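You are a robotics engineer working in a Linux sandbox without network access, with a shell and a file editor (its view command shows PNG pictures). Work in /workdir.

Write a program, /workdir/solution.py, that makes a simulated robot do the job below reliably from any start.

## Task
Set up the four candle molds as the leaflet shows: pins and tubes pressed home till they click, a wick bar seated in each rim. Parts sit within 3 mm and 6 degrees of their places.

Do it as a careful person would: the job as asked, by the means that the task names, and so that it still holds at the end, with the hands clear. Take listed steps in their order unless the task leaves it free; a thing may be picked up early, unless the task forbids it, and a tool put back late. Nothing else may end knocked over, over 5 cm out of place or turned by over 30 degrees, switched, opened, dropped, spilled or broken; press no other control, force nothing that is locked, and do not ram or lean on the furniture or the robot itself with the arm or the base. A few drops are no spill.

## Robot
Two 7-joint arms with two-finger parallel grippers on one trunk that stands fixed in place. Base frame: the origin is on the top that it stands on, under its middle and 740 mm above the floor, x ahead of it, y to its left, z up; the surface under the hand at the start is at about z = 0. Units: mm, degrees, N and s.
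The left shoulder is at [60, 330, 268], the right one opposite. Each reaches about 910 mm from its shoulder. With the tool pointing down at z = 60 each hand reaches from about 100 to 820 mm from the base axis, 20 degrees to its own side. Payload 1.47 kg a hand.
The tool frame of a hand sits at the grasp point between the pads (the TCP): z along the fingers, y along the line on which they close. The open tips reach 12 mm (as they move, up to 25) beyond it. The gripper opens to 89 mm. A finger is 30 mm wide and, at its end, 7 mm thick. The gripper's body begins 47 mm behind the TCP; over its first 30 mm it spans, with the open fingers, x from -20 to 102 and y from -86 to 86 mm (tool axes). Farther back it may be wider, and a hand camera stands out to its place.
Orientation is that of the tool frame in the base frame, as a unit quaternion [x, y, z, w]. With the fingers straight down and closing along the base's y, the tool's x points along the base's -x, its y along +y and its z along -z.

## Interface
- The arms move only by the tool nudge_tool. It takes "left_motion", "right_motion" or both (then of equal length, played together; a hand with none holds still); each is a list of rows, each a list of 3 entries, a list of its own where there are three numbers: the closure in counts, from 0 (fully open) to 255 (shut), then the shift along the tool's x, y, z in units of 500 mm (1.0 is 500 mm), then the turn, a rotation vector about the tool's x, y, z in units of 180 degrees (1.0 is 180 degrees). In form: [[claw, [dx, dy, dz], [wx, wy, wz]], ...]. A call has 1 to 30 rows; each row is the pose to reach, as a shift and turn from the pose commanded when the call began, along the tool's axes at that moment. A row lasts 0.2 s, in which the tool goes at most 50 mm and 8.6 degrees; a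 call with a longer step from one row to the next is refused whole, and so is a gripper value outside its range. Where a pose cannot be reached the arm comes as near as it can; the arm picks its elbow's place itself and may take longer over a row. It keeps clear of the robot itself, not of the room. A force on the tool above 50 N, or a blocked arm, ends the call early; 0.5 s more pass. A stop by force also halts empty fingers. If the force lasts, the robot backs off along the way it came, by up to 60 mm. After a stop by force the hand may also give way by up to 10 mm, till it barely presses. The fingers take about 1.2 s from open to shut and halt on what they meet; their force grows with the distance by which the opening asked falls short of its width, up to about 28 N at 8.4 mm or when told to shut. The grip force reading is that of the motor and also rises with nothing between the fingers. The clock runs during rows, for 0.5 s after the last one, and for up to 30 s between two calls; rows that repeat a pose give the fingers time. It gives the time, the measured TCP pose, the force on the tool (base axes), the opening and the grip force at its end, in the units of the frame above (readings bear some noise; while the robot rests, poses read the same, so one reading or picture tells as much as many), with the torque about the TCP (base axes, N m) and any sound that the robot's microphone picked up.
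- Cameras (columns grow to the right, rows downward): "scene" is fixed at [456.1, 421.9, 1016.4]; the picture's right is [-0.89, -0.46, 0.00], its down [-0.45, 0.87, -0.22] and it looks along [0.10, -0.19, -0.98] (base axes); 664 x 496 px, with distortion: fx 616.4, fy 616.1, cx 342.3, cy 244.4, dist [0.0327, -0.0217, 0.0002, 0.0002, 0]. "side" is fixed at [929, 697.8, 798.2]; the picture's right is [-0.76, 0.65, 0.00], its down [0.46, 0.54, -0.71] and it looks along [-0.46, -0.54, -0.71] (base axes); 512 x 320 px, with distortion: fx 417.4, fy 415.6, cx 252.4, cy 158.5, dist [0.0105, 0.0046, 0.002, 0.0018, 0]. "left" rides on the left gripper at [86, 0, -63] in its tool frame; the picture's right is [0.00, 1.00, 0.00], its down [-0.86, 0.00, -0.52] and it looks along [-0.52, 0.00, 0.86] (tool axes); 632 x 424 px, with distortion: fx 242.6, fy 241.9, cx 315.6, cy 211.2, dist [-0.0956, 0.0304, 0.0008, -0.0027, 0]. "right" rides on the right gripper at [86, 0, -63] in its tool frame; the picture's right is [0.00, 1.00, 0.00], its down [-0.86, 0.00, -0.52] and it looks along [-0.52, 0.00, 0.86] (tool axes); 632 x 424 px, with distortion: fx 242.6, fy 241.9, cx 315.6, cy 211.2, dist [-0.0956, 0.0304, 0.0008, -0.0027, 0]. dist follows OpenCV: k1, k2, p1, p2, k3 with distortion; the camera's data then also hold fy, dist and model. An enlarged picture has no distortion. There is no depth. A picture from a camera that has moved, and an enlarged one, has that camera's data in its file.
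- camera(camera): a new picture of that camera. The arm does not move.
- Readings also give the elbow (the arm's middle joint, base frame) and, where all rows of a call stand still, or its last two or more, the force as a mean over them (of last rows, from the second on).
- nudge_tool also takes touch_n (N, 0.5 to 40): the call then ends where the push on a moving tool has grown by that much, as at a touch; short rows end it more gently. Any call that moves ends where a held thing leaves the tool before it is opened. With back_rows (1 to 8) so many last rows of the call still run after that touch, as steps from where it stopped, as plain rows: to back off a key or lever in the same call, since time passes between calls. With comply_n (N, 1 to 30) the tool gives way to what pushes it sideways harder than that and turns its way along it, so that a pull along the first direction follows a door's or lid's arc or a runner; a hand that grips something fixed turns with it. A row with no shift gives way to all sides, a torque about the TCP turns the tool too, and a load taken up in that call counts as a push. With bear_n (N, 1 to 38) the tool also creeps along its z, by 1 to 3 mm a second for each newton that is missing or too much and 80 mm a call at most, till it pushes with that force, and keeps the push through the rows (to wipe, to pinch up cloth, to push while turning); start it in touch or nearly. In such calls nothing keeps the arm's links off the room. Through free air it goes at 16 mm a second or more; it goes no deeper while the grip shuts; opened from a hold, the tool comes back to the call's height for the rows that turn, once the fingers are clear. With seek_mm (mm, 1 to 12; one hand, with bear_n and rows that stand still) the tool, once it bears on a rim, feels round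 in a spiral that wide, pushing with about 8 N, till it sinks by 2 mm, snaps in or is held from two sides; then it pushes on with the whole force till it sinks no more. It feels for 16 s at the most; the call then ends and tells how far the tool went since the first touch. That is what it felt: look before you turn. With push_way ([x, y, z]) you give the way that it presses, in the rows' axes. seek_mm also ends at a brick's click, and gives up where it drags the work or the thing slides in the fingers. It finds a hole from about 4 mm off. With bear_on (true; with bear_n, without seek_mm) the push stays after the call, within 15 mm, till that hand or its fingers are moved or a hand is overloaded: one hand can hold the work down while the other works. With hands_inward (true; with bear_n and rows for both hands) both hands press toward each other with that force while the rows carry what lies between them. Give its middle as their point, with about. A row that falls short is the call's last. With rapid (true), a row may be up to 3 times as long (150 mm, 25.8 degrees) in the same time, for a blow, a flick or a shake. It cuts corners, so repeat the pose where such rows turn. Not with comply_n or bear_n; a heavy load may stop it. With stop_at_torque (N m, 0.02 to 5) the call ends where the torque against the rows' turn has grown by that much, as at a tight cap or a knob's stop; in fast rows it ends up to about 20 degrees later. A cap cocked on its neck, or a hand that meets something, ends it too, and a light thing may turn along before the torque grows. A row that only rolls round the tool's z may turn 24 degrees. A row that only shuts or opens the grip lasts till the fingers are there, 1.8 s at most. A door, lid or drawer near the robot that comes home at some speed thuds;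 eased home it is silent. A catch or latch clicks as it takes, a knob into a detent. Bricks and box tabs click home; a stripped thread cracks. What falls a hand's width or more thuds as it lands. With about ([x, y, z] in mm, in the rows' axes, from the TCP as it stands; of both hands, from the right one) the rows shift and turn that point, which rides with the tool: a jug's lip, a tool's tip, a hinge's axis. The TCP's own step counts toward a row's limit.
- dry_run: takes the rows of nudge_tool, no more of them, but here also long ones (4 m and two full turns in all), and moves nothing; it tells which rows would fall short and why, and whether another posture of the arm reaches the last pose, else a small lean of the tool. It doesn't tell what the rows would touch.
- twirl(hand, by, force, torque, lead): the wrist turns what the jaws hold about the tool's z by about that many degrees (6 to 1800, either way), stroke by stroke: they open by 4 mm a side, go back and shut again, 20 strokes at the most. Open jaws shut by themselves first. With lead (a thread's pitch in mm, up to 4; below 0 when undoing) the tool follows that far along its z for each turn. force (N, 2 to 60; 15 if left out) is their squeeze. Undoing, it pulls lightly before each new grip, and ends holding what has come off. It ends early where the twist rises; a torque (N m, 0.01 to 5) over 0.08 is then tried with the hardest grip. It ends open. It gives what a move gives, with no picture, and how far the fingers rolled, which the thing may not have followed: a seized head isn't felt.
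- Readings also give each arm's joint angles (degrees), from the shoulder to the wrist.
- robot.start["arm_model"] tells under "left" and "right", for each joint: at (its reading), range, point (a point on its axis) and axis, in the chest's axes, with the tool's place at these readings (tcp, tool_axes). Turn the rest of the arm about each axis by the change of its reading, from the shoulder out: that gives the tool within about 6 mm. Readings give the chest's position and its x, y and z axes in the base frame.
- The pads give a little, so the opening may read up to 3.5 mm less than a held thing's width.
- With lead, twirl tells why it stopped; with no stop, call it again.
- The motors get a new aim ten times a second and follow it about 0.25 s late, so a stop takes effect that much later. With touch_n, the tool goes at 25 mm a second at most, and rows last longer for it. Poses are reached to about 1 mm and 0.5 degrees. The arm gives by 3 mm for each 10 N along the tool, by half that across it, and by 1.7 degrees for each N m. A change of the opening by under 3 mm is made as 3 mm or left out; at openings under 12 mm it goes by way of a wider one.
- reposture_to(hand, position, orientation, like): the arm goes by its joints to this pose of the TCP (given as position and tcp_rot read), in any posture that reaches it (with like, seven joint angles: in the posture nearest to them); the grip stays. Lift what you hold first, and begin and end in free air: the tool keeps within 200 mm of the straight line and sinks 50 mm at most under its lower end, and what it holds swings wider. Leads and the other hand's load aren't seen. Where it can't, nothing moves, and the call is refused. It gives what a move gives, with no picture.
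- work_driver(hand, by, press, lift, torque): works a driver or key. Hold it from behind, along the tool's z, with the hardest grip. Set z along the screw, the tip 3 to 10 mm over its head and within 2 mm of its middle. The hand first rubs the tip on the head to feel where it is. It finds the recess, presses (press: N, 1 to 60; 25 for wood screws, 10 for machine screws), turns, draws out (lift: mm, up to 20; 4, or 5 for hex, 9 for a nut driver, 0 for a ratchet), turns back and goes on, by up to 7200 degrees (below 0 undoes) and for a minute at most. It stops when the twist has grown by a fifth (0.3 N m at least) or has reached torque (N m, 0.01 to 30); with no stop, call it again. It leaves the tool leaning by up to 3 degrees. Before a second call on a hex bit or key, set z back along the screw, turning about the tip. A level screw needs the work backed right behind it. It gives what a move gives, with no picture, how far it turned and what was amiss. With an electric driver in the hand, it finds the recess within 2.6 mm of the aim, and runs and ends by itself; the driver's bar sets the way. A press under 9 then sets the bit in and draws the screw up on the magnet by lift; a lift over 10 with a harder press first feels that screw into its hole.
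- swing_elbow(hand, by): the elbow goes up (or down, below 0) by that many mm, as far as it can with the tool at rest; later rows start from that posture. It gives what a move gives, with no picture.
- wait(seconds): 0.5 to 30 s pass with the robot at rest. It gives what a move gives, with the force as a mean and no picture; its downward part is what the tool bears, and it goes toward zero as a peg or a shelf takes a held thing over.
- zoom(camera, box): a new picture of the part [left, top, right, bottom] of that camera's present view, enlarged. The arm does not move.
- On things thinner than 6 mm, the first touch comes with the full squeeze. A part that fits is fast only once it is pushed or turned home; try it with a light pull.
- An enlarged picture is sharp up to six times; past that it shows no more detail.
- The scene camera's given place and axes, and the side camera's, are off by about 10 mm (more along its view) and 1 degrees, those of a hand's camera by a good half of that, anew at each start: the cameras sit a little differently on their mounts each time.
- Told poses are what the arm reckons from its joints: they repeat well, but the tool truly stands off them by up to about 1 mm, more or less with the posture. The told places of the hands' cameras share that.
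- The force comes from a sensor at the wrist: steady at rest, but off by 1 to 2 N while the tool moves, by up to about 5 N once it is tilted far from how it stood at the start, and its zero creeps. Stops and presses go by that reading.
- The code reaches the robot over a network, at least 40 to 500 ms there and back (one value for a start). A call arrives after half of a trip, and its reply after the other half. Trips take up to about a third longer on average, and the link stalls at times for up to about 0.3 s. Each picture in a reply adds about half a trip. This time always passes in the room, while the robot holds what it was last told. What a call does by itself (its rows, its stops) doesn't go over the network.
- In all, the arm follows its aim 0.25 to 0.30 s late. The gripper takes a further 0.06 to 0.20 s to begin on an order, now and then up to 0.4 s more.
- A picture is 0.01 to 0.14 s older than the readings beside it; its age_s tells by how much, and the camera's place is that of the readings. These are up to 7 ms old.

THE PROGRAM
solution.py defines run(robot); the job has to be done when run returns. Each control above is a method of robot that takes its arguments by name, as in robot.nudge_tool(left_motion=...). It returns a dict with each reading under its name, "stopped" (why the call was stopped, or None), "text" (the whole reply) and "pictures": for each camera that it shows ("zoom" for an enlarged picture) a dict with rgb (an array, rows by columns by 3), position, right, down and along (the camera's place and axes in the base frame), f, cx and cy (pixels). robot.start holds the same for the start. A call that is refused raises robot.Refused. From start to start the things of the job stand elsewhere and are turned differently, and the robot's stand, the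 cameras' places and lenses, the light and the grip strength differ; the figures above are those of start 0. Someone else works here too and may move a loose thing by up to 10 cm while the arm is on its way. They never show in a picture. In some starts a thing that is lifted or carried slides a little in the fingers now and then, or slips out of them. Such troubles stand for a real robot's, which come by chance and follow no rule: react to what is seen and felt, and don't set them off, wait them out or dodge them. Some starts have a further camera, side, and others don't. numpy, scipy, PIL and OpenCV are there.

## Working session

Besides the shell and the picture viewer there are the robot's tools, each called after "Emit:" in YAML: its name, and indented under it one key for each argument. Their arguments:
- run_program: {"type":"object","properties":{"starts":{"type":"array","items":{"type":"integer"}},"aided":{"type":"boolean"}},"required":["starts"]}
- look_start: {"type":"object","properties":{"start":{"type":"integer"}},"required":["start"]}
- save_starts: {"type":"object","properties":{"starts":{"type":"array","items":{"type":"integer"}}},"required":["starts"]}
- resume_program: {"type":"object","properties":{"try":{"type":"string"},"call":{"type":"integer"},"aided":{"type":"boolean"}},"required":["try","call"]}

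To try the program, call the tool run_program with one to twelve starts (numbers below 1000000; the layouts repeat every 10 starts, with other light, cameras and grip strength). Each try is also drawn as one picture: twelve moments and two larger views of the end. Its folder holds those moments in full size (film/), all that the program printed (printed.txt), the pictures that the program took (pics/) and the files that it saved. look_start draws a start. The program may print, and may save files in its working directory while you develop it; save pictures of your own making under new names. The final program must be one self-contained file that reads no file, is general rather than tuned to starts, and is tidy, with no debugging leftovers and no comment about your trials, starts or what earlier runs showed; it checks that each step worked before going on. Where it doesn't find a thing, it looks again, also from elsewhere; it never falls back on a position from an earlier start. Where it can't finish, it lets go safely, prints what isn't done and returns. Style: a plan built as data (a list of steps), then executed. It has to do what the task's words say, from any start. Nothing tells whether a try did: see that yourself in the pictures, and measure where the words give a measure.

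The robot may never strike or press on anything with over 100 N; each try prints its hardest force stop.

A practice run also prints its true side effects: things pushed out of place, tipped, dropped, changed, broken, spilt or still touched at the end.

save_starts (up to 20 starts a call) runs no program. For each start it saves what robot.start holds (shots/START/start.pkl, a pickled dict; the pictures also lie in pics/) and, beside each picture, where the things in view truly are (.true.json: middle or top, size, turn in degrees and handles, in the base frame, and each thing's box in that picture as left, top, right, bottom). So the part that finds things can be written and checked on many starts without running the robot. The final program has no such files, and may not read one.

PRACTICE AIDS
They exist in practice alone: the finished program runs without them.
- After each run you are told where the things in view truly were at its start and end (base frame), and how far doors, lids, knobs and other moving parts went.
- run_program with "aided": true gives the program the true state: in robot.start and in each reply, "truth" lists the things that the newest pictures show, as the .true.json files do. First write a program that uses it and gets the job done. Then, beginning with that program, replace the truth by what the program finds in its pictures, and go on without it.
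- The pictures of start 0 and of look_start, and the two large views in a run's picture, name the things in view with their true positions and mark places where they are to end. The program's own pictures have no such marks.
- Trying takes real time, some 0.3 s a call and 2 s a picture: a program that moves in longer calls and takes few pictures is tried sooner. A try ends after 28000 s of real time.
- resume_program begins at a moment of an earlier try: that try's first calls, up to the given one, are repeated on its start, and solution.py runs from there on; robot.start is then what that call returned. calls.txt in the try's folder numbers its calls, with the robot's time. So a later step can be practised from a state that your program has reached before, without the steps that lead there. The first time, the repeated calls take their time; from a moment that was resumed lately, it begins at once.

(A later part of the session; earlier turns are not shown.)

```bash
cd /workdir/dev; wc -l src/*.py; cat src/10_geometry.py src/20_vision.py
```

```text
  222 src/10_geometry.py
  208 src/20_vision.py
  215 src/25_finding.py
  206 src/30_arm.py
  166 src/40_hand.py
  126 src/45_grasps.py
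  228 src/50_bench.py
  340 src/60_job.py
   25 src/90_run.py
 1736 total
"""Sets up the four candle molds: pins, tall tubes, short tubes, then wick bars.

Poses are 4 x 4 matrices in the base frame; lengths are mm and angles degrees.
"""
import itertools
from collections import namedtuple
from contextlib import suppress
from functools import cached_property

import cv2
import numpy as np
from scipy import ndimage
from scipy.optimize import least_squares
from scipy.spatial.transform import Rotation

RANDOM = np.random.default_rng(1)


class Setback(Exception):
    """An attempt did not work out; the step may look again and retry."""


# ---------------------------------------------------------------- geometry

def frame(position=(0, 0, 0), axes=np.eye(3)):
    pose = np.eye(4)
    pose[:3, :3], pose[:3, 3] = axes, position
    return pose


def shift(x=0.0, y=0.0, z=0.0):
    return frame((x, y, z))


def turn(axis, angle):
    """A turn about x, y or z; an array of angles gives an array of poses."""
    i, j = {"x": (1, 2), "y": (2, 0), "z": (0, 1)}[axis]
    angle = np.radians(angle)
    pose = np.tile(np.eye(4), np.shape(angle) + (1, 1))
    pose[..., i, i] = pose[..., j, j] = np.cos(angle)
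    pose[..., j, i] = np.sin(angle)
    pose[..., i, j] = -np.sin(angle)
    return pose


def place(pose, points):
    """The points, given in the pose's frame, in the frame around it."""
    return points @ pose[..., :3, :3].swapaxes(-1, -2) + pose[..., None, :3, 3]


def displaced(pose, change, axes=np.eye(3)):
    """The pose shifted by change[:3] and turned by change[3:], both along the given axes."""
    change = np.asarray(change, float)
    result = np.tile(pose, change.shape[:-1] + (1, 1))
    spin = Rotation.from_rotvec(change[..., 3:] @ axes.T, degrees=True).as_matrix()
    result[..., :3, :3] = spin @ pose[:3, :3]
    result[..., :3, 3] += change[..., :3] @ axes.T
    return result


def difference(start, end):
    """The shift and the rotation vector, in base axes, that lead from start to end."""
    spin = Rotation.from_matrix(end[:3, :3] @ start[:3, :3].T).as_rotvec(degrees=True)
    return np.r_[end[:3, 3] - start[:3, 3], spin]


def raised(pose, height):
    return shift(z=height) @ pose


def heading(vector):
    return np.degrees(np.arctan2(vector[1], vector[0]))


def lean(vector):
    """The angle between a unit vector and straight up."""
    return np.degrees(np.arccos(np.clip(vector[2], -1, 1)))


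norm = np.linalg.norm
inverse = np.linalg.inv
UPRIGHT, DOWNWARD = np.eye(4), turn("y", 180)
CORNERS = np.array(list(itertools.product((1, -1), repeat=3)))


class Solid:
    """A box, or a cylinder along its z, with a round bore along its z if one is given."""

    def __init__(self, pose, half, cylinder=False, bore=0.0):
        self.pose, self.half = pose, np.array(half, float)
        self.cylinder, self.bore = cylinder, bore

    def at(self, pose):
        return Solid(pose @ self.pose, self.half, self.cylinder, self.bore)

    def grown(self, growth):
        return Solid(self.pose, self.half + growth, self.cylinder)

    def local(self, points):
        return (points - self.pose[:3, 3]) @ self.pose[:3, :3]

    @cached_property
    def top(self):
        x, y, z = np.abs(self.pose[2, :3]) * self.half
        return self.pose[2, 3] + z + (np.hypot(x, y) if self.cylinder else x + y)

    @property
    def bottom(self):
        return 2 * self.pose[2, 3] - self.top

    def distance(self, points):
        """The signed distance of the points from the surface."""
        x, y, z = np.moveaxis(np.abs(self.local(points)), -1, 0)
        if self.cylinder:
            x = np.hypot(x, y) - self.half[0]
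            y = np.minimum(x, 0)
        else:
            x, y = x - self.half[0], y - self.half[1]
        z = z - self.half[2]
        outside = np.sqrt(np.maximum(x, 0) ** 2 + np.maximum(y, 0) ** 2 + np.maximum(z, 0) ** 2)
        return outside + np.minimum(np.maximum(np.maximum(x, y), z), 0)

    def hides(self, points, eye, growth=0.0):
        """Which of the points the solid hides from the eye."""
        start, half = self.local(points), np.maximum(self.half + growth, 0.01)
        way = self.local(eye) - start + 1e-9
        near, far = (-half * np.sign(way) - start) / way, (half * np.sign(way) - start) / way
        near, far = np.maximum(near.max(-1), 0), np.minimum(far.min(-1), 1)
        if self.cylinder:
            square = (way[..., :2] ** 2).sum(-1)
            closest = np.clip(-(start[..., :2] * way[..., :2]).sum(-1) / square, near, far)
            return (near < far) & (norm(start[..., :2] + closest[..., None] * way[..., :2], axis=-1) < half[0])
        return near < far

    def edges(self, eye, spacing):
        """Points on the edges and on the outline seen from the eye, with their directions."""
        points, ways = [], []

        def line(middle, axis):
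            count = max(2, round(2 * self.half[axis] / spacing))
            along = ((np.arange(count) + 0.5) / count * 2 - 1) * self.half[axis]
            ways.append(np.tile(np.eye(3)[axis], (count, 1)))
            points.append(middle + along[:, None] * ways[-1])

        def circle(radius, z):
            angle = np.linspace(0, 2 * np.pi, max(10, round(2 * np.pi * radius / spacing)), endpoint=False)
            points.append(np.c_[radius * np.cos(angle), radius * np.sin(angle), z + 0 * angle])
            ways.append(np.c_[-np.sin(angle), np.cos(angle), 0 * angle])

        eye, radius = self.local(eye), self.half[0]
        if self.bore:
            circle(self.bore, np.copysign(self.half[2], eye[2]))
        if self.cylinder:
            circle(radius, self.half[2])
            circle(radius, -self.half[2])
            if np.hypot(*eye[:2]) > radius:
                for side in (1, -1):
                    angle = np.arctan2(eye[1], eye[0]) + side * np.arccos(radius / np.hypot(*eye[:2]))
                    line(radius * np.array([np.cos(angle), np.sin(angle), 0]), 2)
        else:
            for axis, a, b in itertools.product(range(3), (1, -1), (1, -1)):
                line(self.half * np.roll([0, a, b], axis), axis)
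        return place(self.pose, np.vstack(points)), np.vstack(ways) @ self.pose[:3, :3].T


def box(middle, size, bore=0.0):
    return Solid(frame(middle), np.divide(size, 2), bore=bore)


def cylinder(radius, low, high, x=0.0, y=0.0, bore=0.0):
    return Solid(shift(x, y, (low + high) / 2), (radius, radius, (high - low) / 2), True, bore)


# ---------------------------------------------------------------- the kit

class Shape:
    """What a thing looks like: its solids, and how densely its edges are sampled."""

    def __init__(self, name, spacing, *solids):
        self.name, self.spacing, self.solids = name, spacing, solids
        self.length = 2 * solids[0].half[2]


class Thing:
    """A shape at a pose. slot is the mold that a part is in; a lost part has to be looked for.

    refused are the molds that did not take it. Once a tube has been overturned, its z is the end that belongs up.
    """

    def __init__(self, shape, pose, lost=False):
        self.shape, self.pose, self.slot, self.lost = shape, pose, None, lost
        self.refused, self.overturned = set(), 0

    @property
    def middle(self):
        return self.pose[:3, 3]

    @property
    def solids(self):
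        return [solid.at(self.pose) for solid in self.shape.solids]

    @property
    def corners(self):
        return np.vstack([place(solid.pose, CORNERS * solid.half) for solid in self.solids])


MAT_TOP, PLATE_TOP, BASE_TOP, PIN_TOP = 8.0, 24.0, 36.0, 139.0
SLOTS = (-117.0, -39.0, 39.0, 117.0)
PIN_HOLES = [(u, -84.0) for u in (-215.0, -255.0, -295.0, -335.0)]
TUBE_RADIUS, BAR_WIDTH = 23.0, 18.0

PIN = Shape("wick pin", 4, cylinder(2, -57.5, 57.5))
TALL = Shape("tall tube", 4, cylinder(TUBE_RADIUS, -45, 45, bore=20))
SHORT = Shape("short tube", 4, cylinder(TUBE_RADIUS, -30, 30, bore=20))
TIP = Shape("pin's tip", 1, cylinder(2, 0, 12))
BAR = Shape("wick bar", 2.5, box((0, 0, 2), (56, BAR_WIDTH, 10), bore=3), box((0, 0, -5), (36, BAR_WIDTH, 4)))
BASE = Shape("base", 3, cylinder(19, PLATE_TOP, BASE_TOP, bore=4.5))
RACK = Shape("rack", 7, *(cylinder(19, PLATE_TOP + 0.3, BASE_TOP, x=u) for u in SLOTS),
             box((0, 0, 16), (320, 90, 16)))
BOARD = Shape("board", 12, box((0, 0, 4), (760, 300, MAT_TOP)), box((-275, -84, 21), (160, 30, 26)))
LEAFLET = Shape("leaflet", 12, Solid(shift(0, 28.5, 132.5) @ turn("x", 27), (210, 1.5, 149)))
TUBES = (TALL, SHORT)


# ---------------------------------------------------------------- vision

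class View:
    """A picture with its camera. fix corrects the told pose; blockers are the robot's solids in the way."""

    def __init__(self, picture, fix=np.eye(4), blockers=()):
        self.rgb = cv2.GaussianBlur(picture["rgb"].astype("f4"), (0, 0), 0.7)
        axes = Rotation.from_matrix(np.c_[picture["right"], picture["down"], picture["along"]])
        self.told, self.fix = frame(picture["position"], axes.as_matrix()), fix
        self.focal = np.array([picture["f"], picture.get("fy", picture["f"])])
        self.centre = np.array([picture["cx"], picture["cy"]])
        self.lens = np.array(picture.get("dist", np.zeros(5)), float)
        self.size = np.array(self.rgb.shape[1::-1])
        self.fields = {}
        self.open = np.pad(np.ones(self.size[::-1] - 6, "u1"), 3)
        for solid in blockers:
            self.mask(solid)

    def mask(self, solid):
        corners = np.array(list(itertools.product((1, 0, -1), repeat=3))) * solid.half
        corners = place(solid.pose, corners)
        ahead = corners[place(inverse(self.pose), corners)[:, 2] > 15]
        if len(ahead) > 2:
            cv2.fillConvexPoly(self.open, cv2.convexHull(self.project(ahead).round().astype("i4")), 0)

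    @property
    def pose(self):
        return self.told @ self.fix

    @property
    def eye(self):
        return self.pose[:3, 3]

    def project(self, points):
        pose = self.pose
        x, y, z = np.moveaxis((points - pose[:3, 3]) @ pose[:3, :3], -1, 0)
        x, y = x / np.maximum(z, 1), y / np.maximum(z, 1)
        k1, k2, p1, p2, k3 = self.lens
        square = np.minimum(x * x + y * y, 5)
        gain = 1 + square * (k1 + square * (k2 + square * k3))
        bent = (x * gain + 2 * p1 * x * y + p2 * (square + 2 * x * x),
                y * gain + 2 * p2 * x * y + p1 * (square + 2 * y * y))
        return np.stack(bent, -1) * self.focal + self.centre

    def rays(self, pixels):
        lens = np.array([[self.focal[0], 0, self.centre[0]], [0, self.focal[1], self.centre[1]], [0, 0, 1]])
        flat = cv2.undistortPoints(np.array(pixels, float).reshape(-1, 1, 2), lens, self.lens)[:, 0]
        rays = np.c_[flat, np.ones(len(flat))] @ self.pose[:3, :3].T
        return rays / norm(rays, axis=1, keepdims=True)

    def scale(self, point):
        """Pixels to the millimetre at a point."""
        return self.focal[0] / norm(point - self.eye)

    def shows(self, points, others=()):
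        shown, eye = self.sample(self.open, self.project(points)) > 0, self.eye
        for solid in others:
            shown[shown] = ~solid.hides(points[shown], eye, -0.2)
        return shown

    def sample(self, image, pixels):
        column, row = np.moveaxis(np.clip(pixels + 0.5, 0, self.size - 1).astype(int), -1, 0)
        return image[row, column]

    @cached_property
    def slopes(self):
        """The gradient of each colour's logarithm, which shadows leave unchanged."""
        level = np.log(self.rgb + 25)
        return [cv2.Sobel(level, cv2.CV_32F, *order, scale=1 / 8) for order in ((1, 0), (0, 1))]

    def field(self, blur):
        """The direction of edges as a vector at twice their angle, of length 1 on a clear edge."""
        if blur not in self.fields:
            x, y = self.slopes
            xx, xy, yy = (x * x).mean(2), (x * y).mean(2), (y * y).mean(2)
            field = np.dstack([yy - xx, -2 * xy]) / (xx + yy + 0.025 ** 2)[..., None]
            self.fields[blur] = cv2.GaussianBlur(field, (0, 0), blur)
        return self.fields[blur]

    def edginess(self, pixels, along, blur):
        """From -1 to 1, how well the picture has edges that run along the given directions at the pixels."""
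        field, x, y = self.sample(self.field(blur), pixels), along[..., 0], along[..., 1]
        return (field[..., 0] * (x * x - y * y) + field[..., 1] * 2 * x * y) / (x * x + y * y + 1e-9)

    def colour(self, name):
        """For each pixel, from 0 to 1, how well it has that colour."""
        if name not in self.fields:
            red, green, blue = np.moveaxis(self.rgb / (self.rgb.sum(2, keepdims=True) + 20), -1, 0)
            lit = self.rgb.sum(2) / 60 - 1
            cues = {"green": [(green - red) / 0.05 - 0.4, (green - blue) / 0.02 + 0.5],
                    "red": [(red - green - 2 * np.abs(green - blue)) / 0.1 - 1],
                    "yellow": [(green - blue - 0.7 * (red - green)) / 0.05 - 2.2, (red - green) / 0.02 + 2],
                    "wood": [(red - blue) / 0.25],
                    "grey": [2 - (red - blue) / 0.05, 2 - (green - red) / 0.03, lit]}[name]
            self.fields[name] = np.clip(np.min(cues, 0), 0, 1)
        return self.fields[name]


class Outline:
    """The edges of a shape that one view should show, in the shape's own frame."""

    def __init__(self, shape, pose, view, others):
        eye = place(inverse(pose), view.eye[None])[0]
        points, ways = [], []
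        for solid in shape.solids:
            edge, way = solid.edges(eye, shape.spacing)
            hidden = np.any([other.hides(edge, eye, -0.25 if other is solid else 0.2)
                             for other in shape.solids], 0)
            points.append(edge[~hidden])
            ways.append(way[~hidden])
        points, ways = np.vstack(points), np.vstack(ways)
        shown = view.shows(place(pose, points), others)
        self.view, self.points, self.ways = view, points[shown], ways[shown]
        self.share = shown.mean()
        self.weights = norm(np.diff(view.project(place(pose, np.stack([self.points, self.points + self.ways]))),
                                    axis=0)[0], axis=-1)

    def drawn(self, pose):
        """The pixels of the edge points, and the edges' directions there."""
        pixels = self.view.project(place(pose, self.points))
        along = self.view.project(place(pose, self.points + self.ways)) - pixels
        return pixels, along / (norm(along, axis=-1, keepdims=True) + 1e-9)

    def contrast(self, pose, colour):
        """How much more of a colour lies just inside the outline than just outside it."""
        hull = cv2.convexHull(self.drawn(pose)[0].astype("f4"))[:, 0]
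        sides = np.roll(hull, -1, 0) - hull
        lengths = norm(sides, axis=1) + 1e-6
        outward = np.c_[sides[:, 1], -sides[:, 0]] / lengths[:, None] * 4 * self.view.scale(pose[:3, 3])
        border = hull + np.linspace(0.1, 0.9, 5)[:, None, None] * sides
        inside, outside = (self.view.sample(self.view.colour(colour), border + way) for way in (-outward, outward))
        return np.average((inside - outside).mean(0), weights=lengths)

    def match(self, pose, reach):
        """Looks for each edge within so many pixels; returns the misfit as a function of the pose."""
        pixels, along = self.drawn(pose)
        normal = np.c_[-along[:, 1], along[:, 0]]
        offsets = np.linspace(-reach - 1, reach + 1, 31)
        spots = (pixels[:, None] + offsets[:, None] * normal[:, None]).astype("f4")
        slope = sum(cv2.remap(image, spots, None, cv2.INTER_CUBIC) * normal[:, axis, None, None]
                    for axis, image in enumerate(self.view.slopes))
        strength = norm(slope, axis=2)
        before, peak, after = strength[:, :-2], strength[:, 1:-1], strength[:, 2:]
        merit = (peak >= before) * (peak > after) * peak / (peak + 0.05) / (1 + (offsets[1:-1] / reach) ** 2)
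        best = np.arange(len(pixels)), merit.argmax(1)
        between = (after - before)[best] / np.maximum(2 * (2 * peak - before - after)[best], 1e-6)
        found = offsets[1:-1][best[1]] + np.clip(between, -0.5, 0.5) * (offsets[1] - offsets[0])
        target = (pixels * normal).sum(1) + found
        weight = (merit[best] > 0) * peak[best] / (peak[best] + 0.03)
        return lambda at: weight * ((self.view.project(place(at, self.points)) * normal).sum(-1) - target)


def outlines(shape, pose, views, others=()):
    drawn = [Outline(shape, pose, view, others) for view in views]
    return [outline for outline in drawn if outline.share > 0.25 and len(outline.points) > 8]


def agreement(drawn, pose, blur=0.6):
    if not drawn:
        return 0.0
    edges = [outline.view.edginess(*outline.drawn(pose), blur) for outline in drawn]
    return np.average(np.concatenate(edges, -1), -1, np.concatenate([outline.weights for outline in drawn]))


def polished(drawn, pose, change, spread, axes, reaches):
    """Robust least squares on the edges, with the spread as a prior on the change of pose."""
    probes = np.vstack([np.zeros(6), np.eye(6) * 0.05])
    for reach in reaches:
        misfits = [outline.match(displaced(pose, change, axes), reach) for outline in drawn]
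        for _ in range(3):
            poses = displaced(pose, change + probes, axes)
            errors = np.concatenate([misfit(poses) for misfit in misfits], -1)
            slope = (errors[1:] - errors[0]).T / 0.05
            weight = 0.3 / (1 + (errors[0] / max(0.5, reach / 4)) ** 2)
            normal = slope.T @ (slope * weight[:, None]) + np.diag(spread ** -2.0)
            change = change - np.linalg.solve(normal, slope.T @ (weight * errors[0]) + change / spread ** 2)
    return change


def fit(shape, pose, views, spread, others=(), axes=np.eye(3), tries=4):
    """The pose near the given one at which the shape's edges agree best with the views, and how well."""
    spread = np.maximum(spread, 1e-3)
    drawn = outlines(shape, pose, views, others)
    if not drawn:
        return pose, 0.0
    pixels = spread[:3].max() * max(outline.view.scale(pose[:3, 3]) for outline in drawn)
    blur = 1.5 if pixels < 10 else 3 if pixels < 30 else 5
    changes = RANDOM.normal(size=(500, 6)) * spread
    for step in (0.35, 0.15, None):
        merit = agreement(drawn, displaced(pose, changes, axes), blur)
        changes = changes[np.argsort(-merit)]
        if step:
            changes = np.repeat(changes[:25], 10, 0) + RANDOM.normal(size=(250, 6)) * spread * step
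    starts = [np.zeros(6)]
    for change in changes[:60]:
        if len(starts) < tries and all(norm((change - start) / spread) > 0.6 for start in starts[1:]):
            starts.append(change)
    results = []
    for change in starts:
        for reaches in ((2 * blur, blur + 1), (2.5, 1.5)):
            drawn = outlines(shape, displaced(pose, change, axes), views, others)
            if drawn:
                change = polished(drawn, pose, change, spread, axes, reaches)
        found = displaced(pose, change, axes)
        results.append((found, float(agreement(drawn, found)) - 0.002 * norm(change / spread) ** 2))
    return max(results, key=lambda result: result[1])
```

```bash
cd /workdir/dev; cat src/25_finding.py src/30_arm.py
```

```text
# ---------------------------------------------------------------- finding things

def face_fit(views, colour, face, poses, spread):
    """The pose, starting from the given ones, at which a flat face has a colour and its surround lacks it."""
    thin = face.half.argmin()
    grid = np.insert(np.array(list(itertools.product(np.linspace(-1, 1, 9), repeat=2))), thin, 0, axis=1)
    border = grid[np.abs(grid).max(1) == 1]
    inside = place(face.pose, np.vstack([grid * (face.half - 12), border * (face.half - 12)]))
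    outside = place(face.pose, np.vstack([border * (face.half + 12), border * (face.half + 40)]))
    points = np.vstack([inside, outside])
    weights = np.r_[np.full(len(inside), 1 / len(inside)), np.full(len(outside), -0.6 / len(outside))]
    for narrowing in (1, 0.5, 0.25, 0.1):
        poses = np.concatenate([displaced(pose, RANDOM.normal(size=(40, 6)) * spread * narrowing) for pose in poses])
        placed, merit = place(poses, points), 0
        for view in views:
            pixels = view.project(placed)
            seen = view.sample(view.open, pixels)
            merit = merit + ((view.sample(view.colour(colour), pixels) - 0.5) * seen) @ weights
        poses = poses[np.argsort(-merit)[:8]]
    return poses[0], merit.max()


def find_layout(views):
    """The rough poses of the board, the rack and the leaflet, or None where the views do not show them."""
    guesses = Patch(views, shift(500), (600, 800)).oblongs("green", MAT_TOP, 12, 760, 300, 1)
    if not guesses:
        return None
    board, merit = face_fit(views, "green", BOARD.solids[0], [raised(guesses[0], -MAT_TOP)] * 8, [40, 40, 0, 0, 0, 8])
    plate = box((0, 0, PLATE_TOP), (320, 90, 0))
    rack, _ = face_fit(views, "grey", plate, [board @ shift(y=side) for side in (50, -50) * 4], [20, 20, 0, 0, 0, 4])
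    if (inverse(board) @ rack)[1, 3] > 0:
        board, rack = board @ turn("z", 180), rack @ turn("z", 180)
    guesses = [board @ shift(along, -310) for along in range(-250, 251, 25)]
    leaflet, _ = face_fit(views, "grey", LEAFLET.solids[0], guesses, [30, 30, 0, 0, 0, 13])
    return (board, rack, leaflet) if merit > 0.5 else None


def calibrate(views, shape, rack):
    """The correction of a hand camera's told pose, and the rack's pose, that reconcile all its views."""
    fitted = [(view, *fit(shape, rack, [view], [9, 9, 4, 0.7, 0.7, 2])) for view in views]
    fitted = [(view, pose) for view, pose, score in fitted if score > 0.3]
    if len(fitted) < 4:
        raise Setback("the rack is not seen clearly enough to gauge the camera")
    prior = np.array([6, 6, 6, 1, 1, 1, 30, 30, 0.05, 0.02, 0.02, 5])
    change = np.zeros(12)

    def apply(values):
        for view in views:
            view.fix = displaced(np.eye(4), values[:6])
        return displaced(rack, values[6:])

    def errors(values):
        pose = apply(values)
        return np.concatenate([misfit(pose) for misfit in misfits] + [values / prior * 2])

    for reach in (2, 3, 2, 1.5):
        misfits = [outline.match(pose, reach) for view, pose in fitted for outline in outlines(shape, pose, [view])]
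        change = least_squares(errors, change, loss="soft_l1", f_scale=0.4, x_scale=prior).x
        fitted = [(view, apply(change)) for view, _ in fitted]
    return views[0].fix, apply(change)


def level_axes(thing):
    """Axes along a lying thing, across it and up; the base's own for a rod that stands."""
    along = thing.pose[:3, 0 if thing.shape is BAR else 2]
    if abs(along[2]) > 0.8:
        return np.eye(3)
    across = np.cross([0, 0, 1], along) / np.hypot(*along[:2])
    return np.c_[along, across, np.cross(along, across)]


def standing(thing):
    return thing.shape is not BAR and abs(thing.pose[2, 2]) > 0.8


def refit(thing, views, along, across, sink, tilt, others=(), tries=4):
    """Fits a resting thing that may be off by so many mm along, across and in height, and so many degrees in tilt."""
    spin = 8.0 if thing.shape is not PIN else 3.0
    turns = (tilt, tilt, 0) if standing(thing) else (2 * tilt if thing.shape is BAR else 0, min(tilt, spin), spin)
    return fit(thing.shape, thing.pose, views, [along, across, sink, *turns], others, level_axes(thing), tries)


def likeness(thing, views, others):
    """How well the views show a thing: mostly by its edges, and by its colour where that is its own."""
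    drawn = outlines(thing.shape, thing.pose, views, others)
    edges = float(agreement(drawn, thing.pose))
    if standing(thing) or thing.shape is PIN or not drawn:
        return edges
    colour = "yellow" if thing.shape is BAR else "grey"
    return 0.7 * edges + 0.3 * np.mean([outline.contrast(thing.pose, colour) for outline in drawn])


def peaks(image, size, least, count):
    """The flat indices of the highest local maxima."""
    found = np.flatnonzero((image == ndimage.maximum_filter(image, size)) & (image > least))
    return found[np.argsort(-image.ravel()[found])][:count]


class Patch:
    """A level rectangle to search in some views. others are the known solids, table the top that is seen under it."""

    def __init__(self, views, pose, half, others=(), table=None):
        self.views, self.pose, self.half, self.others, self.table = views, pose, half, others, table

    def grid(self, height, cell):
        x, y = np.meshgrid(*(np.arange(-size, size + 1, cell) for size in self.half))
        return place(raised(self.pose, height), np.dstack([x, y, 0 * x]))

    def painted(self, colour, points):
        """For each point, how much of a colour the views show there, and whether any of them shows it."""
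        total, count = np.zeros((2, *points.shape[:-1]), "f4")
        for view in self.views:
            shown = view.shows(points, self.others)
            if self.table:
                shown &= self.table.distance(view.eye + (points - view.eye) / (1 - points[..., 2:] / view.eye[2])) < 1
            total[shown] += view.sample(view.colour(colour), view.project(points[shown]))
            count += shown
        return np.stack([total / np.maximum(count, 1), np.minimum(count, 1)], -1)

    def oblongs(self, colour, height, cell, length, width, count):
        """The poses, x along the length, of the best oblongs of a colour."""
        points = self.grid(height, cell)
        painted = self.painted(colour, points)
        reach = round((np.hypot(length, width) / 2 + 3 + width / 5) / cell)
        x, y = np.meshgrid(*[np.arange(-reach, reach + 1) * cell] * 2)
        angles, responses = np.arange(0, 180, 12), []
        for angle in np.radians(angles):
            beyond = np.maximum(np.abs(x * np.cos(angle) + y * np.sin(angle)) - length / 2,
                                np.abs(y * np.cos(angle) - x * np.sin(angle)) - width / 2)
            inside, rim = (cv2.filter2D(painted, -1, zone / zone.sum(), borderType=cv2.BORDER_CONSTANT)
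                           for zone in (beyond < 0, (beyond > 2) & (beyond < 3 + width / 5)))
            responses.append(inside[..., 0] / (0.4 + 0.6 * inside[..., 1]) - 0.8 * rim[..., 0] / (rim[..., 1] + 0.01))
        best, which = np.max(responses, 0), np.argmax(responses, 0).ravel()
        return [frame(points.reshape(-1, 3)[i], self.pose[:3, :3]) @ turn("z", angles[which[i]])
                for i in peaks(best, round(width * 0.8 / cell), 0.2, count)]

    def rims(self, shape, count):
        """The poses of standing tubes whose rims the views seem to show."""
        middles = self.grid(MAT_TOP + shape.length, 2.5)
        angle = np.radians(np.arange(0, 360, 20))
        ring, way = np.c_[np.cos(angle), np.sin(angle), 0 * angle], np.c_[-np.sin(angle), np.cos(angle), 0 * angle]
        total, seen = np.zeros((2, *middles.shape[:-1]))
        for view in self.views:
            shown = view.shows(middles, self.others)
            points = middles[shown][:, None] + ring * 21.5
            pixels = view.project(points)
            blur = max(1.5, round(view.scale(self.pose[:3, 3])))
            total[shown] += view.edginess(pixels, view.project(points + way) - pixels, blur).mean(1)
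            seen += shown
        return [shift(*middles.reshape(-1, 3)[i] - (0, 0, shape.length / 2))
                for i in peaks(total / np.maximum(seen, 1), 15, 0.2, count)]

    def rods(self, count):
        """The poses of fallen pins: from each small red spot, the way in which the views show a brass rod."""
        points = np.stack([self.grid(height, 2) for height in range(2, 60, 8)])
        red = self.painted("red", points)[..., 0]
        spots = ndimage.gaussian_filter(red, (0, 1, 1)) - ndimage.gaussian_filter(red, (0, 5, 5))
        ways = (turn("z", np.arange(0, 360, 1.5))[:, None] @ turn("y", np.arange(55, 126, 2.5))).reshape(-1, 4, 4)
        for head in points.reshape(-1, 3)[peaks(spots, 9, 0.2, count)]:
            poses = frame(head) @ ways @ shift(z=4.5 - PIN.length / 2)
            poses = poses[poses[:, 2, 3] - poses[:, 2, 2] * PIN.length / 2 > -2]
            shaft, merit = place(poses, np.outer(np.linspace(-55, 45, 21), (0, 0, 1))), 0
            for view in self.views:
                pixels = view.project(shaft)
                along = pixels[:, -1:] - pixels[:, :1]
                merit = merit + (view.edginess(pixels, along, 1.5) * view.sample(view.colour("wood"), pixels)).mean(1)
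            yield poses[merit.argmax()]

    def guesses(self, shape, count, heights):
        if shape is PIN:
            return list(self.rods(count + 3))
        if shape is BAR:
            spots = [spot for height in heights for spot in self.oblongs("yellow", height + 8, 2, 56, BAR_WIDTH, count)]
            return [spot @ shift(z=-2) @ turn("x", roll) for spot in spots for roll in (0, 90, -90, 180)]
        spots = [spot for height in heights for spot in self.oblongs("grey", height + 24, 3, shape.length, 46, count)]
        return [spot @ shift(z=-2) @ turn("y", 90) for spot in spots] + self.rims(shape, min(count, 4))

    def fitted(self, thing):
        """Fits a guess to the nearest views and returns its likeness."""
        near = sorted(self.views, key=lambda view: -view.scale(thing.middle))
        near = [outline.view for outline in outlines(thing.shape, thing.pose, near, self.others)][:4]
        if standing(thing):
            plays = [(2.5, 2.5, 0.5, 1.5) if thing.shape is PIN else (4, 4, 1.5, 0.5)]
        else:
            plays = [(10, 5, 3, 6) if thing.shape in TUBES else (3, 3, 3, 6), (2, 2, 1.5, 3)]
        for play in plays:
            thing.pose, score = refit(thing, near, *play, self.others, 3)
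            if score < 0.2:
                return 0.0
        return likeness(thing, near, self.others)

    def detect(self, shapes, count, hints=(), heights=(MAT_TOP,)):
        """Things of those shapes that rest at about those heights or as hinted, with their likeness, best first."""
        things = [*hints, *(Thing(shape, pose) for shape in shapes for pose in self.guesses(shape, count, heights))]
        kept, taken = [], [solid for solid in self.others if solid.half[0] > 3]
        for thing, score in sorted([(thing, self.fitted(thing)) for thing in things], key=lambda item: -item[1]):
            core, room = thing.middle, 12 * (thing.shape in TUBES)
            if room and not standing(thing):
                core, room = core + np.outer((-20, 0, 20), thing.pose[:3, 2]), 18
            if score > 0.25 and all(solid.distance(core).min() > room for solid in taken):
                kept.append((thing, score))
                taken += [solid.grown(5 * (thing.shape not in TUBES)) for solid in thing.solids]
        return kept


def table_top(views, board):
    """The table as far as it reaches in front of the board: to where its wood gives way to the floor."""
    patch = Patch(views, board @ shift(y=260), (380, 100))
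    painted = patch.painted("wood", patch.grid(0, 4)).sum(1)
    wood = painted[:, 0] / (painted[:, 1] + 1)
    drop = wood[:-4] - wood[4:]
    edge = 166 + 4 * (drop.argmax() if drop.max() > 0.2 else len(drop))
    return box((0, edge - 1000, 0), (4000, 2000, 20)).at(board)


# ---------------------------------------------------------------- the arm's model

LOWEST = np.array([-175.0, -116, -175, -3, -175, -95, -175])
HIGHEST = np.array([175.0, 118, 175, 181, 175, 178, 175])
EASY_POSTURE = np.array([0.0, 0, 0, 90, 0, 70, 0])
LINK_OFFSETS = np.array([[0, 0, 0], [0, 0, 0], [52.5, 0, 293], [-77.5, 0, 342.5],
                         [0, 0, 0], [-76, 0, 97], [0, 0, 149.8]])
# Balls that cover the left arm's links: joint, x, y, z, radius. The right arm is its mirror image.
LINK_BALLS = np.array([
    (0, 0, 0, -205, 60), (0, 0, 0, -135, 58), (0, 0, 0, -65, 60), (0, 0, 5, 0, 58),
    (1, 0, -45, 0, 56), (1, 0, -84, 0, 52), (1, 0, -86, 60, 46), (1, 0, -75, 115, 46), (1, 0, -10, 145, 52),
    (2, 0, 0, 195, 48), (2, 25, -10, 245, 44), (2, 52.5, -10, 293, 50),
    (3, 0, 30, 0, 48), (3, 0, 68, 0, 46), (3, -35, 68, 45, 44), (3, -65, 62, 90, 44), (3, -77.5, 5, 105, 48),
    (4, 0, 0, -170, 46), (4, 0, 30, -110, 34), (4, 0, 58, -55, 34), (4, 0, 55, 0, 42),
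    (5, 0, -5, 0, 44), (5, -40, 0, 0, 44), (5, -76, 0, -20, 46), (5, -76, 0, 30, 44), (5, -76, 0, 85, 46)])
FINGER_BALLS = 12


def fingertip(opening):
    """How far the tips reach beyond the TCP."""
    return float(np.interp(opening, [0, 25, 46, 60, 75, 89], [24.3, 24.5, 23, 20.5, 17, 12]))


def hand_balls(opening, closed=None):
    """Balls that cover the gripper, in the tool frame, pads first; with the tips as long as they get in closing."""
    tip, half = fingertip(closed or opening), opening / 2
    pads = [ball for x, y in itertools.product((1, -1), (1, -1)) for ball in (
        (11 * x, y * (half + 4.5), tip - 4.5, 4.7), (8 * x, y * (half + 8), tip - 17, 8.5),
        (8 * x, y * (half + 8), tip - 33, 8.5))]
    body = [ball for y in (1, -1) for ball in (
        (0, y * (half + 14), tip - 52, 16), (0, y * (half / 2 + 47), tip - 80, 19),
        (0, y * 22, -82, 34), (0, y * 22, -120, 36))]
    return np.array(pads + body + [(-45, 0, -98, 24), (96, 0, -85, 27), (55, 0, -112, 15)])


def hand_solids(opening):
    """What of the gripper gets into its own camera's view, in the tool frame."""
    tip, half = fingertip(opening), opening / 2
    fingers = [solid for y in (1, -1) for solid in (
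        box((0, y * (half + 5), tip - 21), (32, 10, 44)), box((0, y * (half + 10), tip - 30), (30, 16, 46)),
        box((0, y * (half + 22), tip - 62), (32, 34, 48)), box((0, y * (half / 2 + 45), tip - 80), (34, 56, 44)))]
    return fingers + [box((0, 0, -100), (60, 120, 108))]


def load_balls(shape, grip):
    """Balls that cover a held part, in the tool frame."""
    half = shape.solids[0].half
    axis, radius = (0, 10.0) if shape is BAR else (2, half[0] + 2)
    along = np.linspace(-1, 1, 5)[:, None] * (half[axis] - 0.4 * radius) * np.eye(3)[axis]
    return np.c_[place(grip, along), np.full(5, radius)]


def gap(balls, radii, obstacles):
    """The least distance between each set of balls and the obstacles, counted up to 60 mm."""
    least = np.full(balls.shape[:-1], 60.0)
    radii = np.broadcast_to(radii, least.shape)
    bottom = balls[..., 2] - radii
    for solid in obstacles:
        low = bottom < solid.top + 30
        least[low] = np.minimum(least[low], solid.distance(balls[low]) - radii[low])
    return least.min(-1)


class Arm:
    """The kinematics of one arm. Postures are arrays of seven joint readings."""

    def __init__(self, side):
        self.outward = 1 if side == "left" else -1
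        self.shoulder = np.array([60.0, 330.0 * self.outward, 268.0])
        self.signs = np.array([-1.0, 1, -1, 1, -1, 1, -1]) if side == "left" else np.ones(7)

    def frames(self, postures):
        """The frames of the seven joints, then the tool's."""
        angles, pose, frames = np.asarray(postures) * self.signs, frame(self.shoulder), []
        for joint, offset in enumerate(LINK_OFFSETS):
            frames.append(pose @ turn("zy"[joint % 2], angles[..., joint]))
            pose = frames[-1] @ frame(offset)
        return np.stack(frames + [pose @ turn("z", 180)], -3)

    def tool(self, postures):
        return self.frames(postures)[..., 7, :, :]

    def postures(self, pose):
        """The postures that put the tool at a pose, for each few degrees of the last joint."""
        last = np.arange(-171.0, 172, 3) * self.signs[6]
        wrist = pose @ turn("z", 180) @ frame(-LINK_OFFSETS[6]) @ turn("z", -last) @ frame(-LINK_OFFSETS[5])
        reach = wrist[:, :3, 3] - self.shoulder
        upper, lower = LINK_OFFSETS[2], LINK_OFFSETS[3]
        bend = ((reach ** 2).sum(1) - upper @ upper - lower @ lower) / (2 * norm(upper) * norm(lower))
        near = np.abs(bend) <= 1
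        last, wrist, reach = last[near], wrist[near, :3, :3], reach[near]
        fourth = np.degrees(np.arccos(bend[near]) + np.arctan2(*upper[::2]) - np.arctan2(*lower[::2]))
        span = upper + turn("y", fourth)[:, :3, :3] @ lower
        slant = np.degrees(np.arctan2(span[:, 0], span[:, 2]))
        reach = reach / norm(reach, axis=1, keepdims=True)
        hinge = (wrist[:, :, 1] * reach).sum(1)
        across = wrist[:, :, 1] - hinge[:, None] * reach
        size = norm(across, axis=1) + 1e-9
        across, swing = across / size[:, None], -hinge / (np.tan(np.radians(fourth - slant)) * size)
        found = []
        for elbow, shoulder in itertools.product((1, -1), (1, -1)):
            sideways = elbow * np.sqrt(np.clip(1 - swing ** 2, 0, 1))
            x = swing[:, None] * across + sideways[:, None] * np.cross(reach, across)
            third = np.stack([x, np.cross(reach, x), reach], -1) @ turn("y", -slant)[:, :3, :3]
            rest = (third @ turn("y", fourth)[:, :3, :3]).swapaxes(1, 2) @ wrist
            angles = np.degrees([
                np.arctan2(shoulder * third[:, 1, 2], shoulder * third[:, 0, 2]),
                shoulder * np.arccos(np.clip(third[:, 2, 2], -1, 1)),
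                np.arctan2(shoulder * third[:, 2, 1], -shoulder * third[:, 2, 0]), np.radians(fourth),
                np.arctan2(-rest[:, 0, 1], rest[:, 1, 1]), np.arctan2(-rest[:, 2, 0], rest[:, 2, 2]),
                np.radians(last)]).T * self.signs
            found.append(angles[np.abs(swing) <= 1])
        found = np.vstack(found)
        return found[self.slack(found) > 0]

    @staticmethod
    def slack(postures):
        """How far the postures stay from the joints' limits, and from an elbow folded shut."""
        return np.minimum(np.minimum(postures - LOWEST, HIGHEST - postures).min(-1) - 4, 168 - postures[..., 3])

    def follow(self, postures, pose, steps=4):
        """The postures that a straight move of the tool to a pose ends in, and which of them get there."""
        for left in [*range(steps, 0, -1), 1, 1]:
            frames = self.frames(postures)
            tool, axes = frames[:, 7], np.stack([frames[:, j, :3, 2 - j % 2] for j in range(7)], 1)
            axes = axes * self.signs[:, None]
            jacobian = np.concatenate([np.cross(axes, tool[:, None, :3, 3] - frames[:, :7, :3, 3]), axes * 200], 2)
            spin = Rotation.from_matrix(pose[..., :3, :3] @ tool[:, :3, :3].swapaxes(1, 2)).as_rotvec()
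            error = np.c_[pose[..., :3, 3] - tool[:, :3, 3], spin * 200]
            effort = np.linalg.solve(jacobian.swapaxes(1, 2) @ jacobian + np.eye(6), error[..., None] / left)
            postures = postures + np.degrees(jacobian @ effort)[..., 0]
        return postures, (norm(error, axis=1) < 1) & (self.slack(postures) > 0)

    def balls(self, postures, tool_balls):
        frames = self.frames(postures)
        links = frames[..., LINK_BALLS[:, 0].astype(int), :3, :]
        offsets = LINK_BALLS[:, 1:4] * (1, self.outward, 1)
        centres = np.einsum("...ij,...j->...i", links[..., :3], offsets) + links[..., 3]
        return (np.concatenate([centres, place(frames[..., 7, :, :], tool_balls[:, :3])], -2),
                np.r_[LINK_BALLS[:, 4], tool_balls[:, 3]])

    def clearance(self, postures, tool_balls, obstacles):
        """The room to spare, after a margin that is widest for the forearm and none for the pads."""
        balls, radii = self.balls(postures, tool_balls)
        links = len(LINK_BALLS)
        margins = np.repeat([4, 10, 0, 4], [12, links - 12, FINGER_BALLS, len(tool_balls) - FINGER_BALLS])
        room = gap(balls[..., 4:, :], (radii + margins)[4:], obstacles)
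        for inner, outer in ((slice(0, 12), slice(19, None)), (slice(12, 19), slice(links + FINGER_BALLS, None))):
            apart = norm(balls[..., inner, None, :] - balls[..., None, outer, :], axis=-1)
            room = np.minimum(room, (apart - radii[inner, None] - radii[outer] - 12).min((-1, -2)))
        return room

    def swing(self, posture, obstacles):
        """The range through which the first joint can turn before the shoulder's housing meets something."""
        angles = np.arange(-180.0, 181, 3)
        balls, radii = self.balls(np.outer(np.r_[posture[0], angles], np.eye(7)[0]), np.zeros((0, 4)))
        room = gap(balls[:, 4:6], radii[4:6] + 20, obstacles)
        blocked = angles[room[1:] < min(room[0] - 3, 0)]
        return blocked[blocked < posture[0]].max(initial=-180), blocked[blocked > posture[0]].min(initial=180)

    def route(self, start, end, tool_balls, obstacles):
        """Postures that lead from start to end with straight, free lines between them."""
        ends = np.array([start, end])
        allowed = self.clearance(ends, tool_balls, obstacles) - 3

        def stretch(origin, target):
            """The postures along a line for as long as it is free, and whether that is all of it."""
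            postures = np.linspace(origin, target, int(np.abs(target - origin).max() / 2) + 2)
            away = np.abs(postures[:, None] - ends).max(2)
            least = np.minimum((allowed + 0.15 * away).min(1), 10)
            blocked = self.clearance(postures, tool_balls, obstacles) < least
            return (postures[:blocked.argmax()], False) if blocked.any() else (postures, True)

        def grow(tree, target):
            path = tree[norm([path[-1] - target for path in tree], axis=1).argmin()]
            postures, arrived = stretch(path[-1], target)
            tree += [path + [posture] for posture in postures[:0:-8][::-1]]
            return tree[-1], arrived

        if stretch(start, end)[1]:
            return [end]
        trees = [[start]], [[end]]
        for attempt in range(700):
            which = attempt % 2
            if attempt < 8:
                target = self.follow(ends[[which]], raised(self.tool(ends[which]), 30 + 25 * attempt), 8)[0][0]
            else:
                target = start + RANDOM.random() * (end - start) + RANDOM.normal(size=7) * min(10 + attempt / 2, 70)
            near, _ = grow(trees[which], np.clip(target, LOWEST + 5, HIGHEST - (5, 5, 5, 14, 5, 5, 5)))
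            far, joined = grow(trees[1 - which], near[-1])
            if joined:
                break
        else:
            raise Setback("no free way for the arm")
        path = (near + far[-2::-1])[::1 - 2 * which]
        for _ in range(4):
            dense = np.vstack([np.linspace(a, b, 5)[:-1] for a, b in zip(path, path[1:])] + [end])[::-1]
            path, index = [dense[0]], 0
            while index < len(dense) - 1:
                index = next((later for later in range(len(dense) - 1, index + 1, -1)
                              if stretch(dense[index], dense[later])[1]), index + 1)
                path.append(dense[index])
            end = path[-1]
        return path[1:]
```

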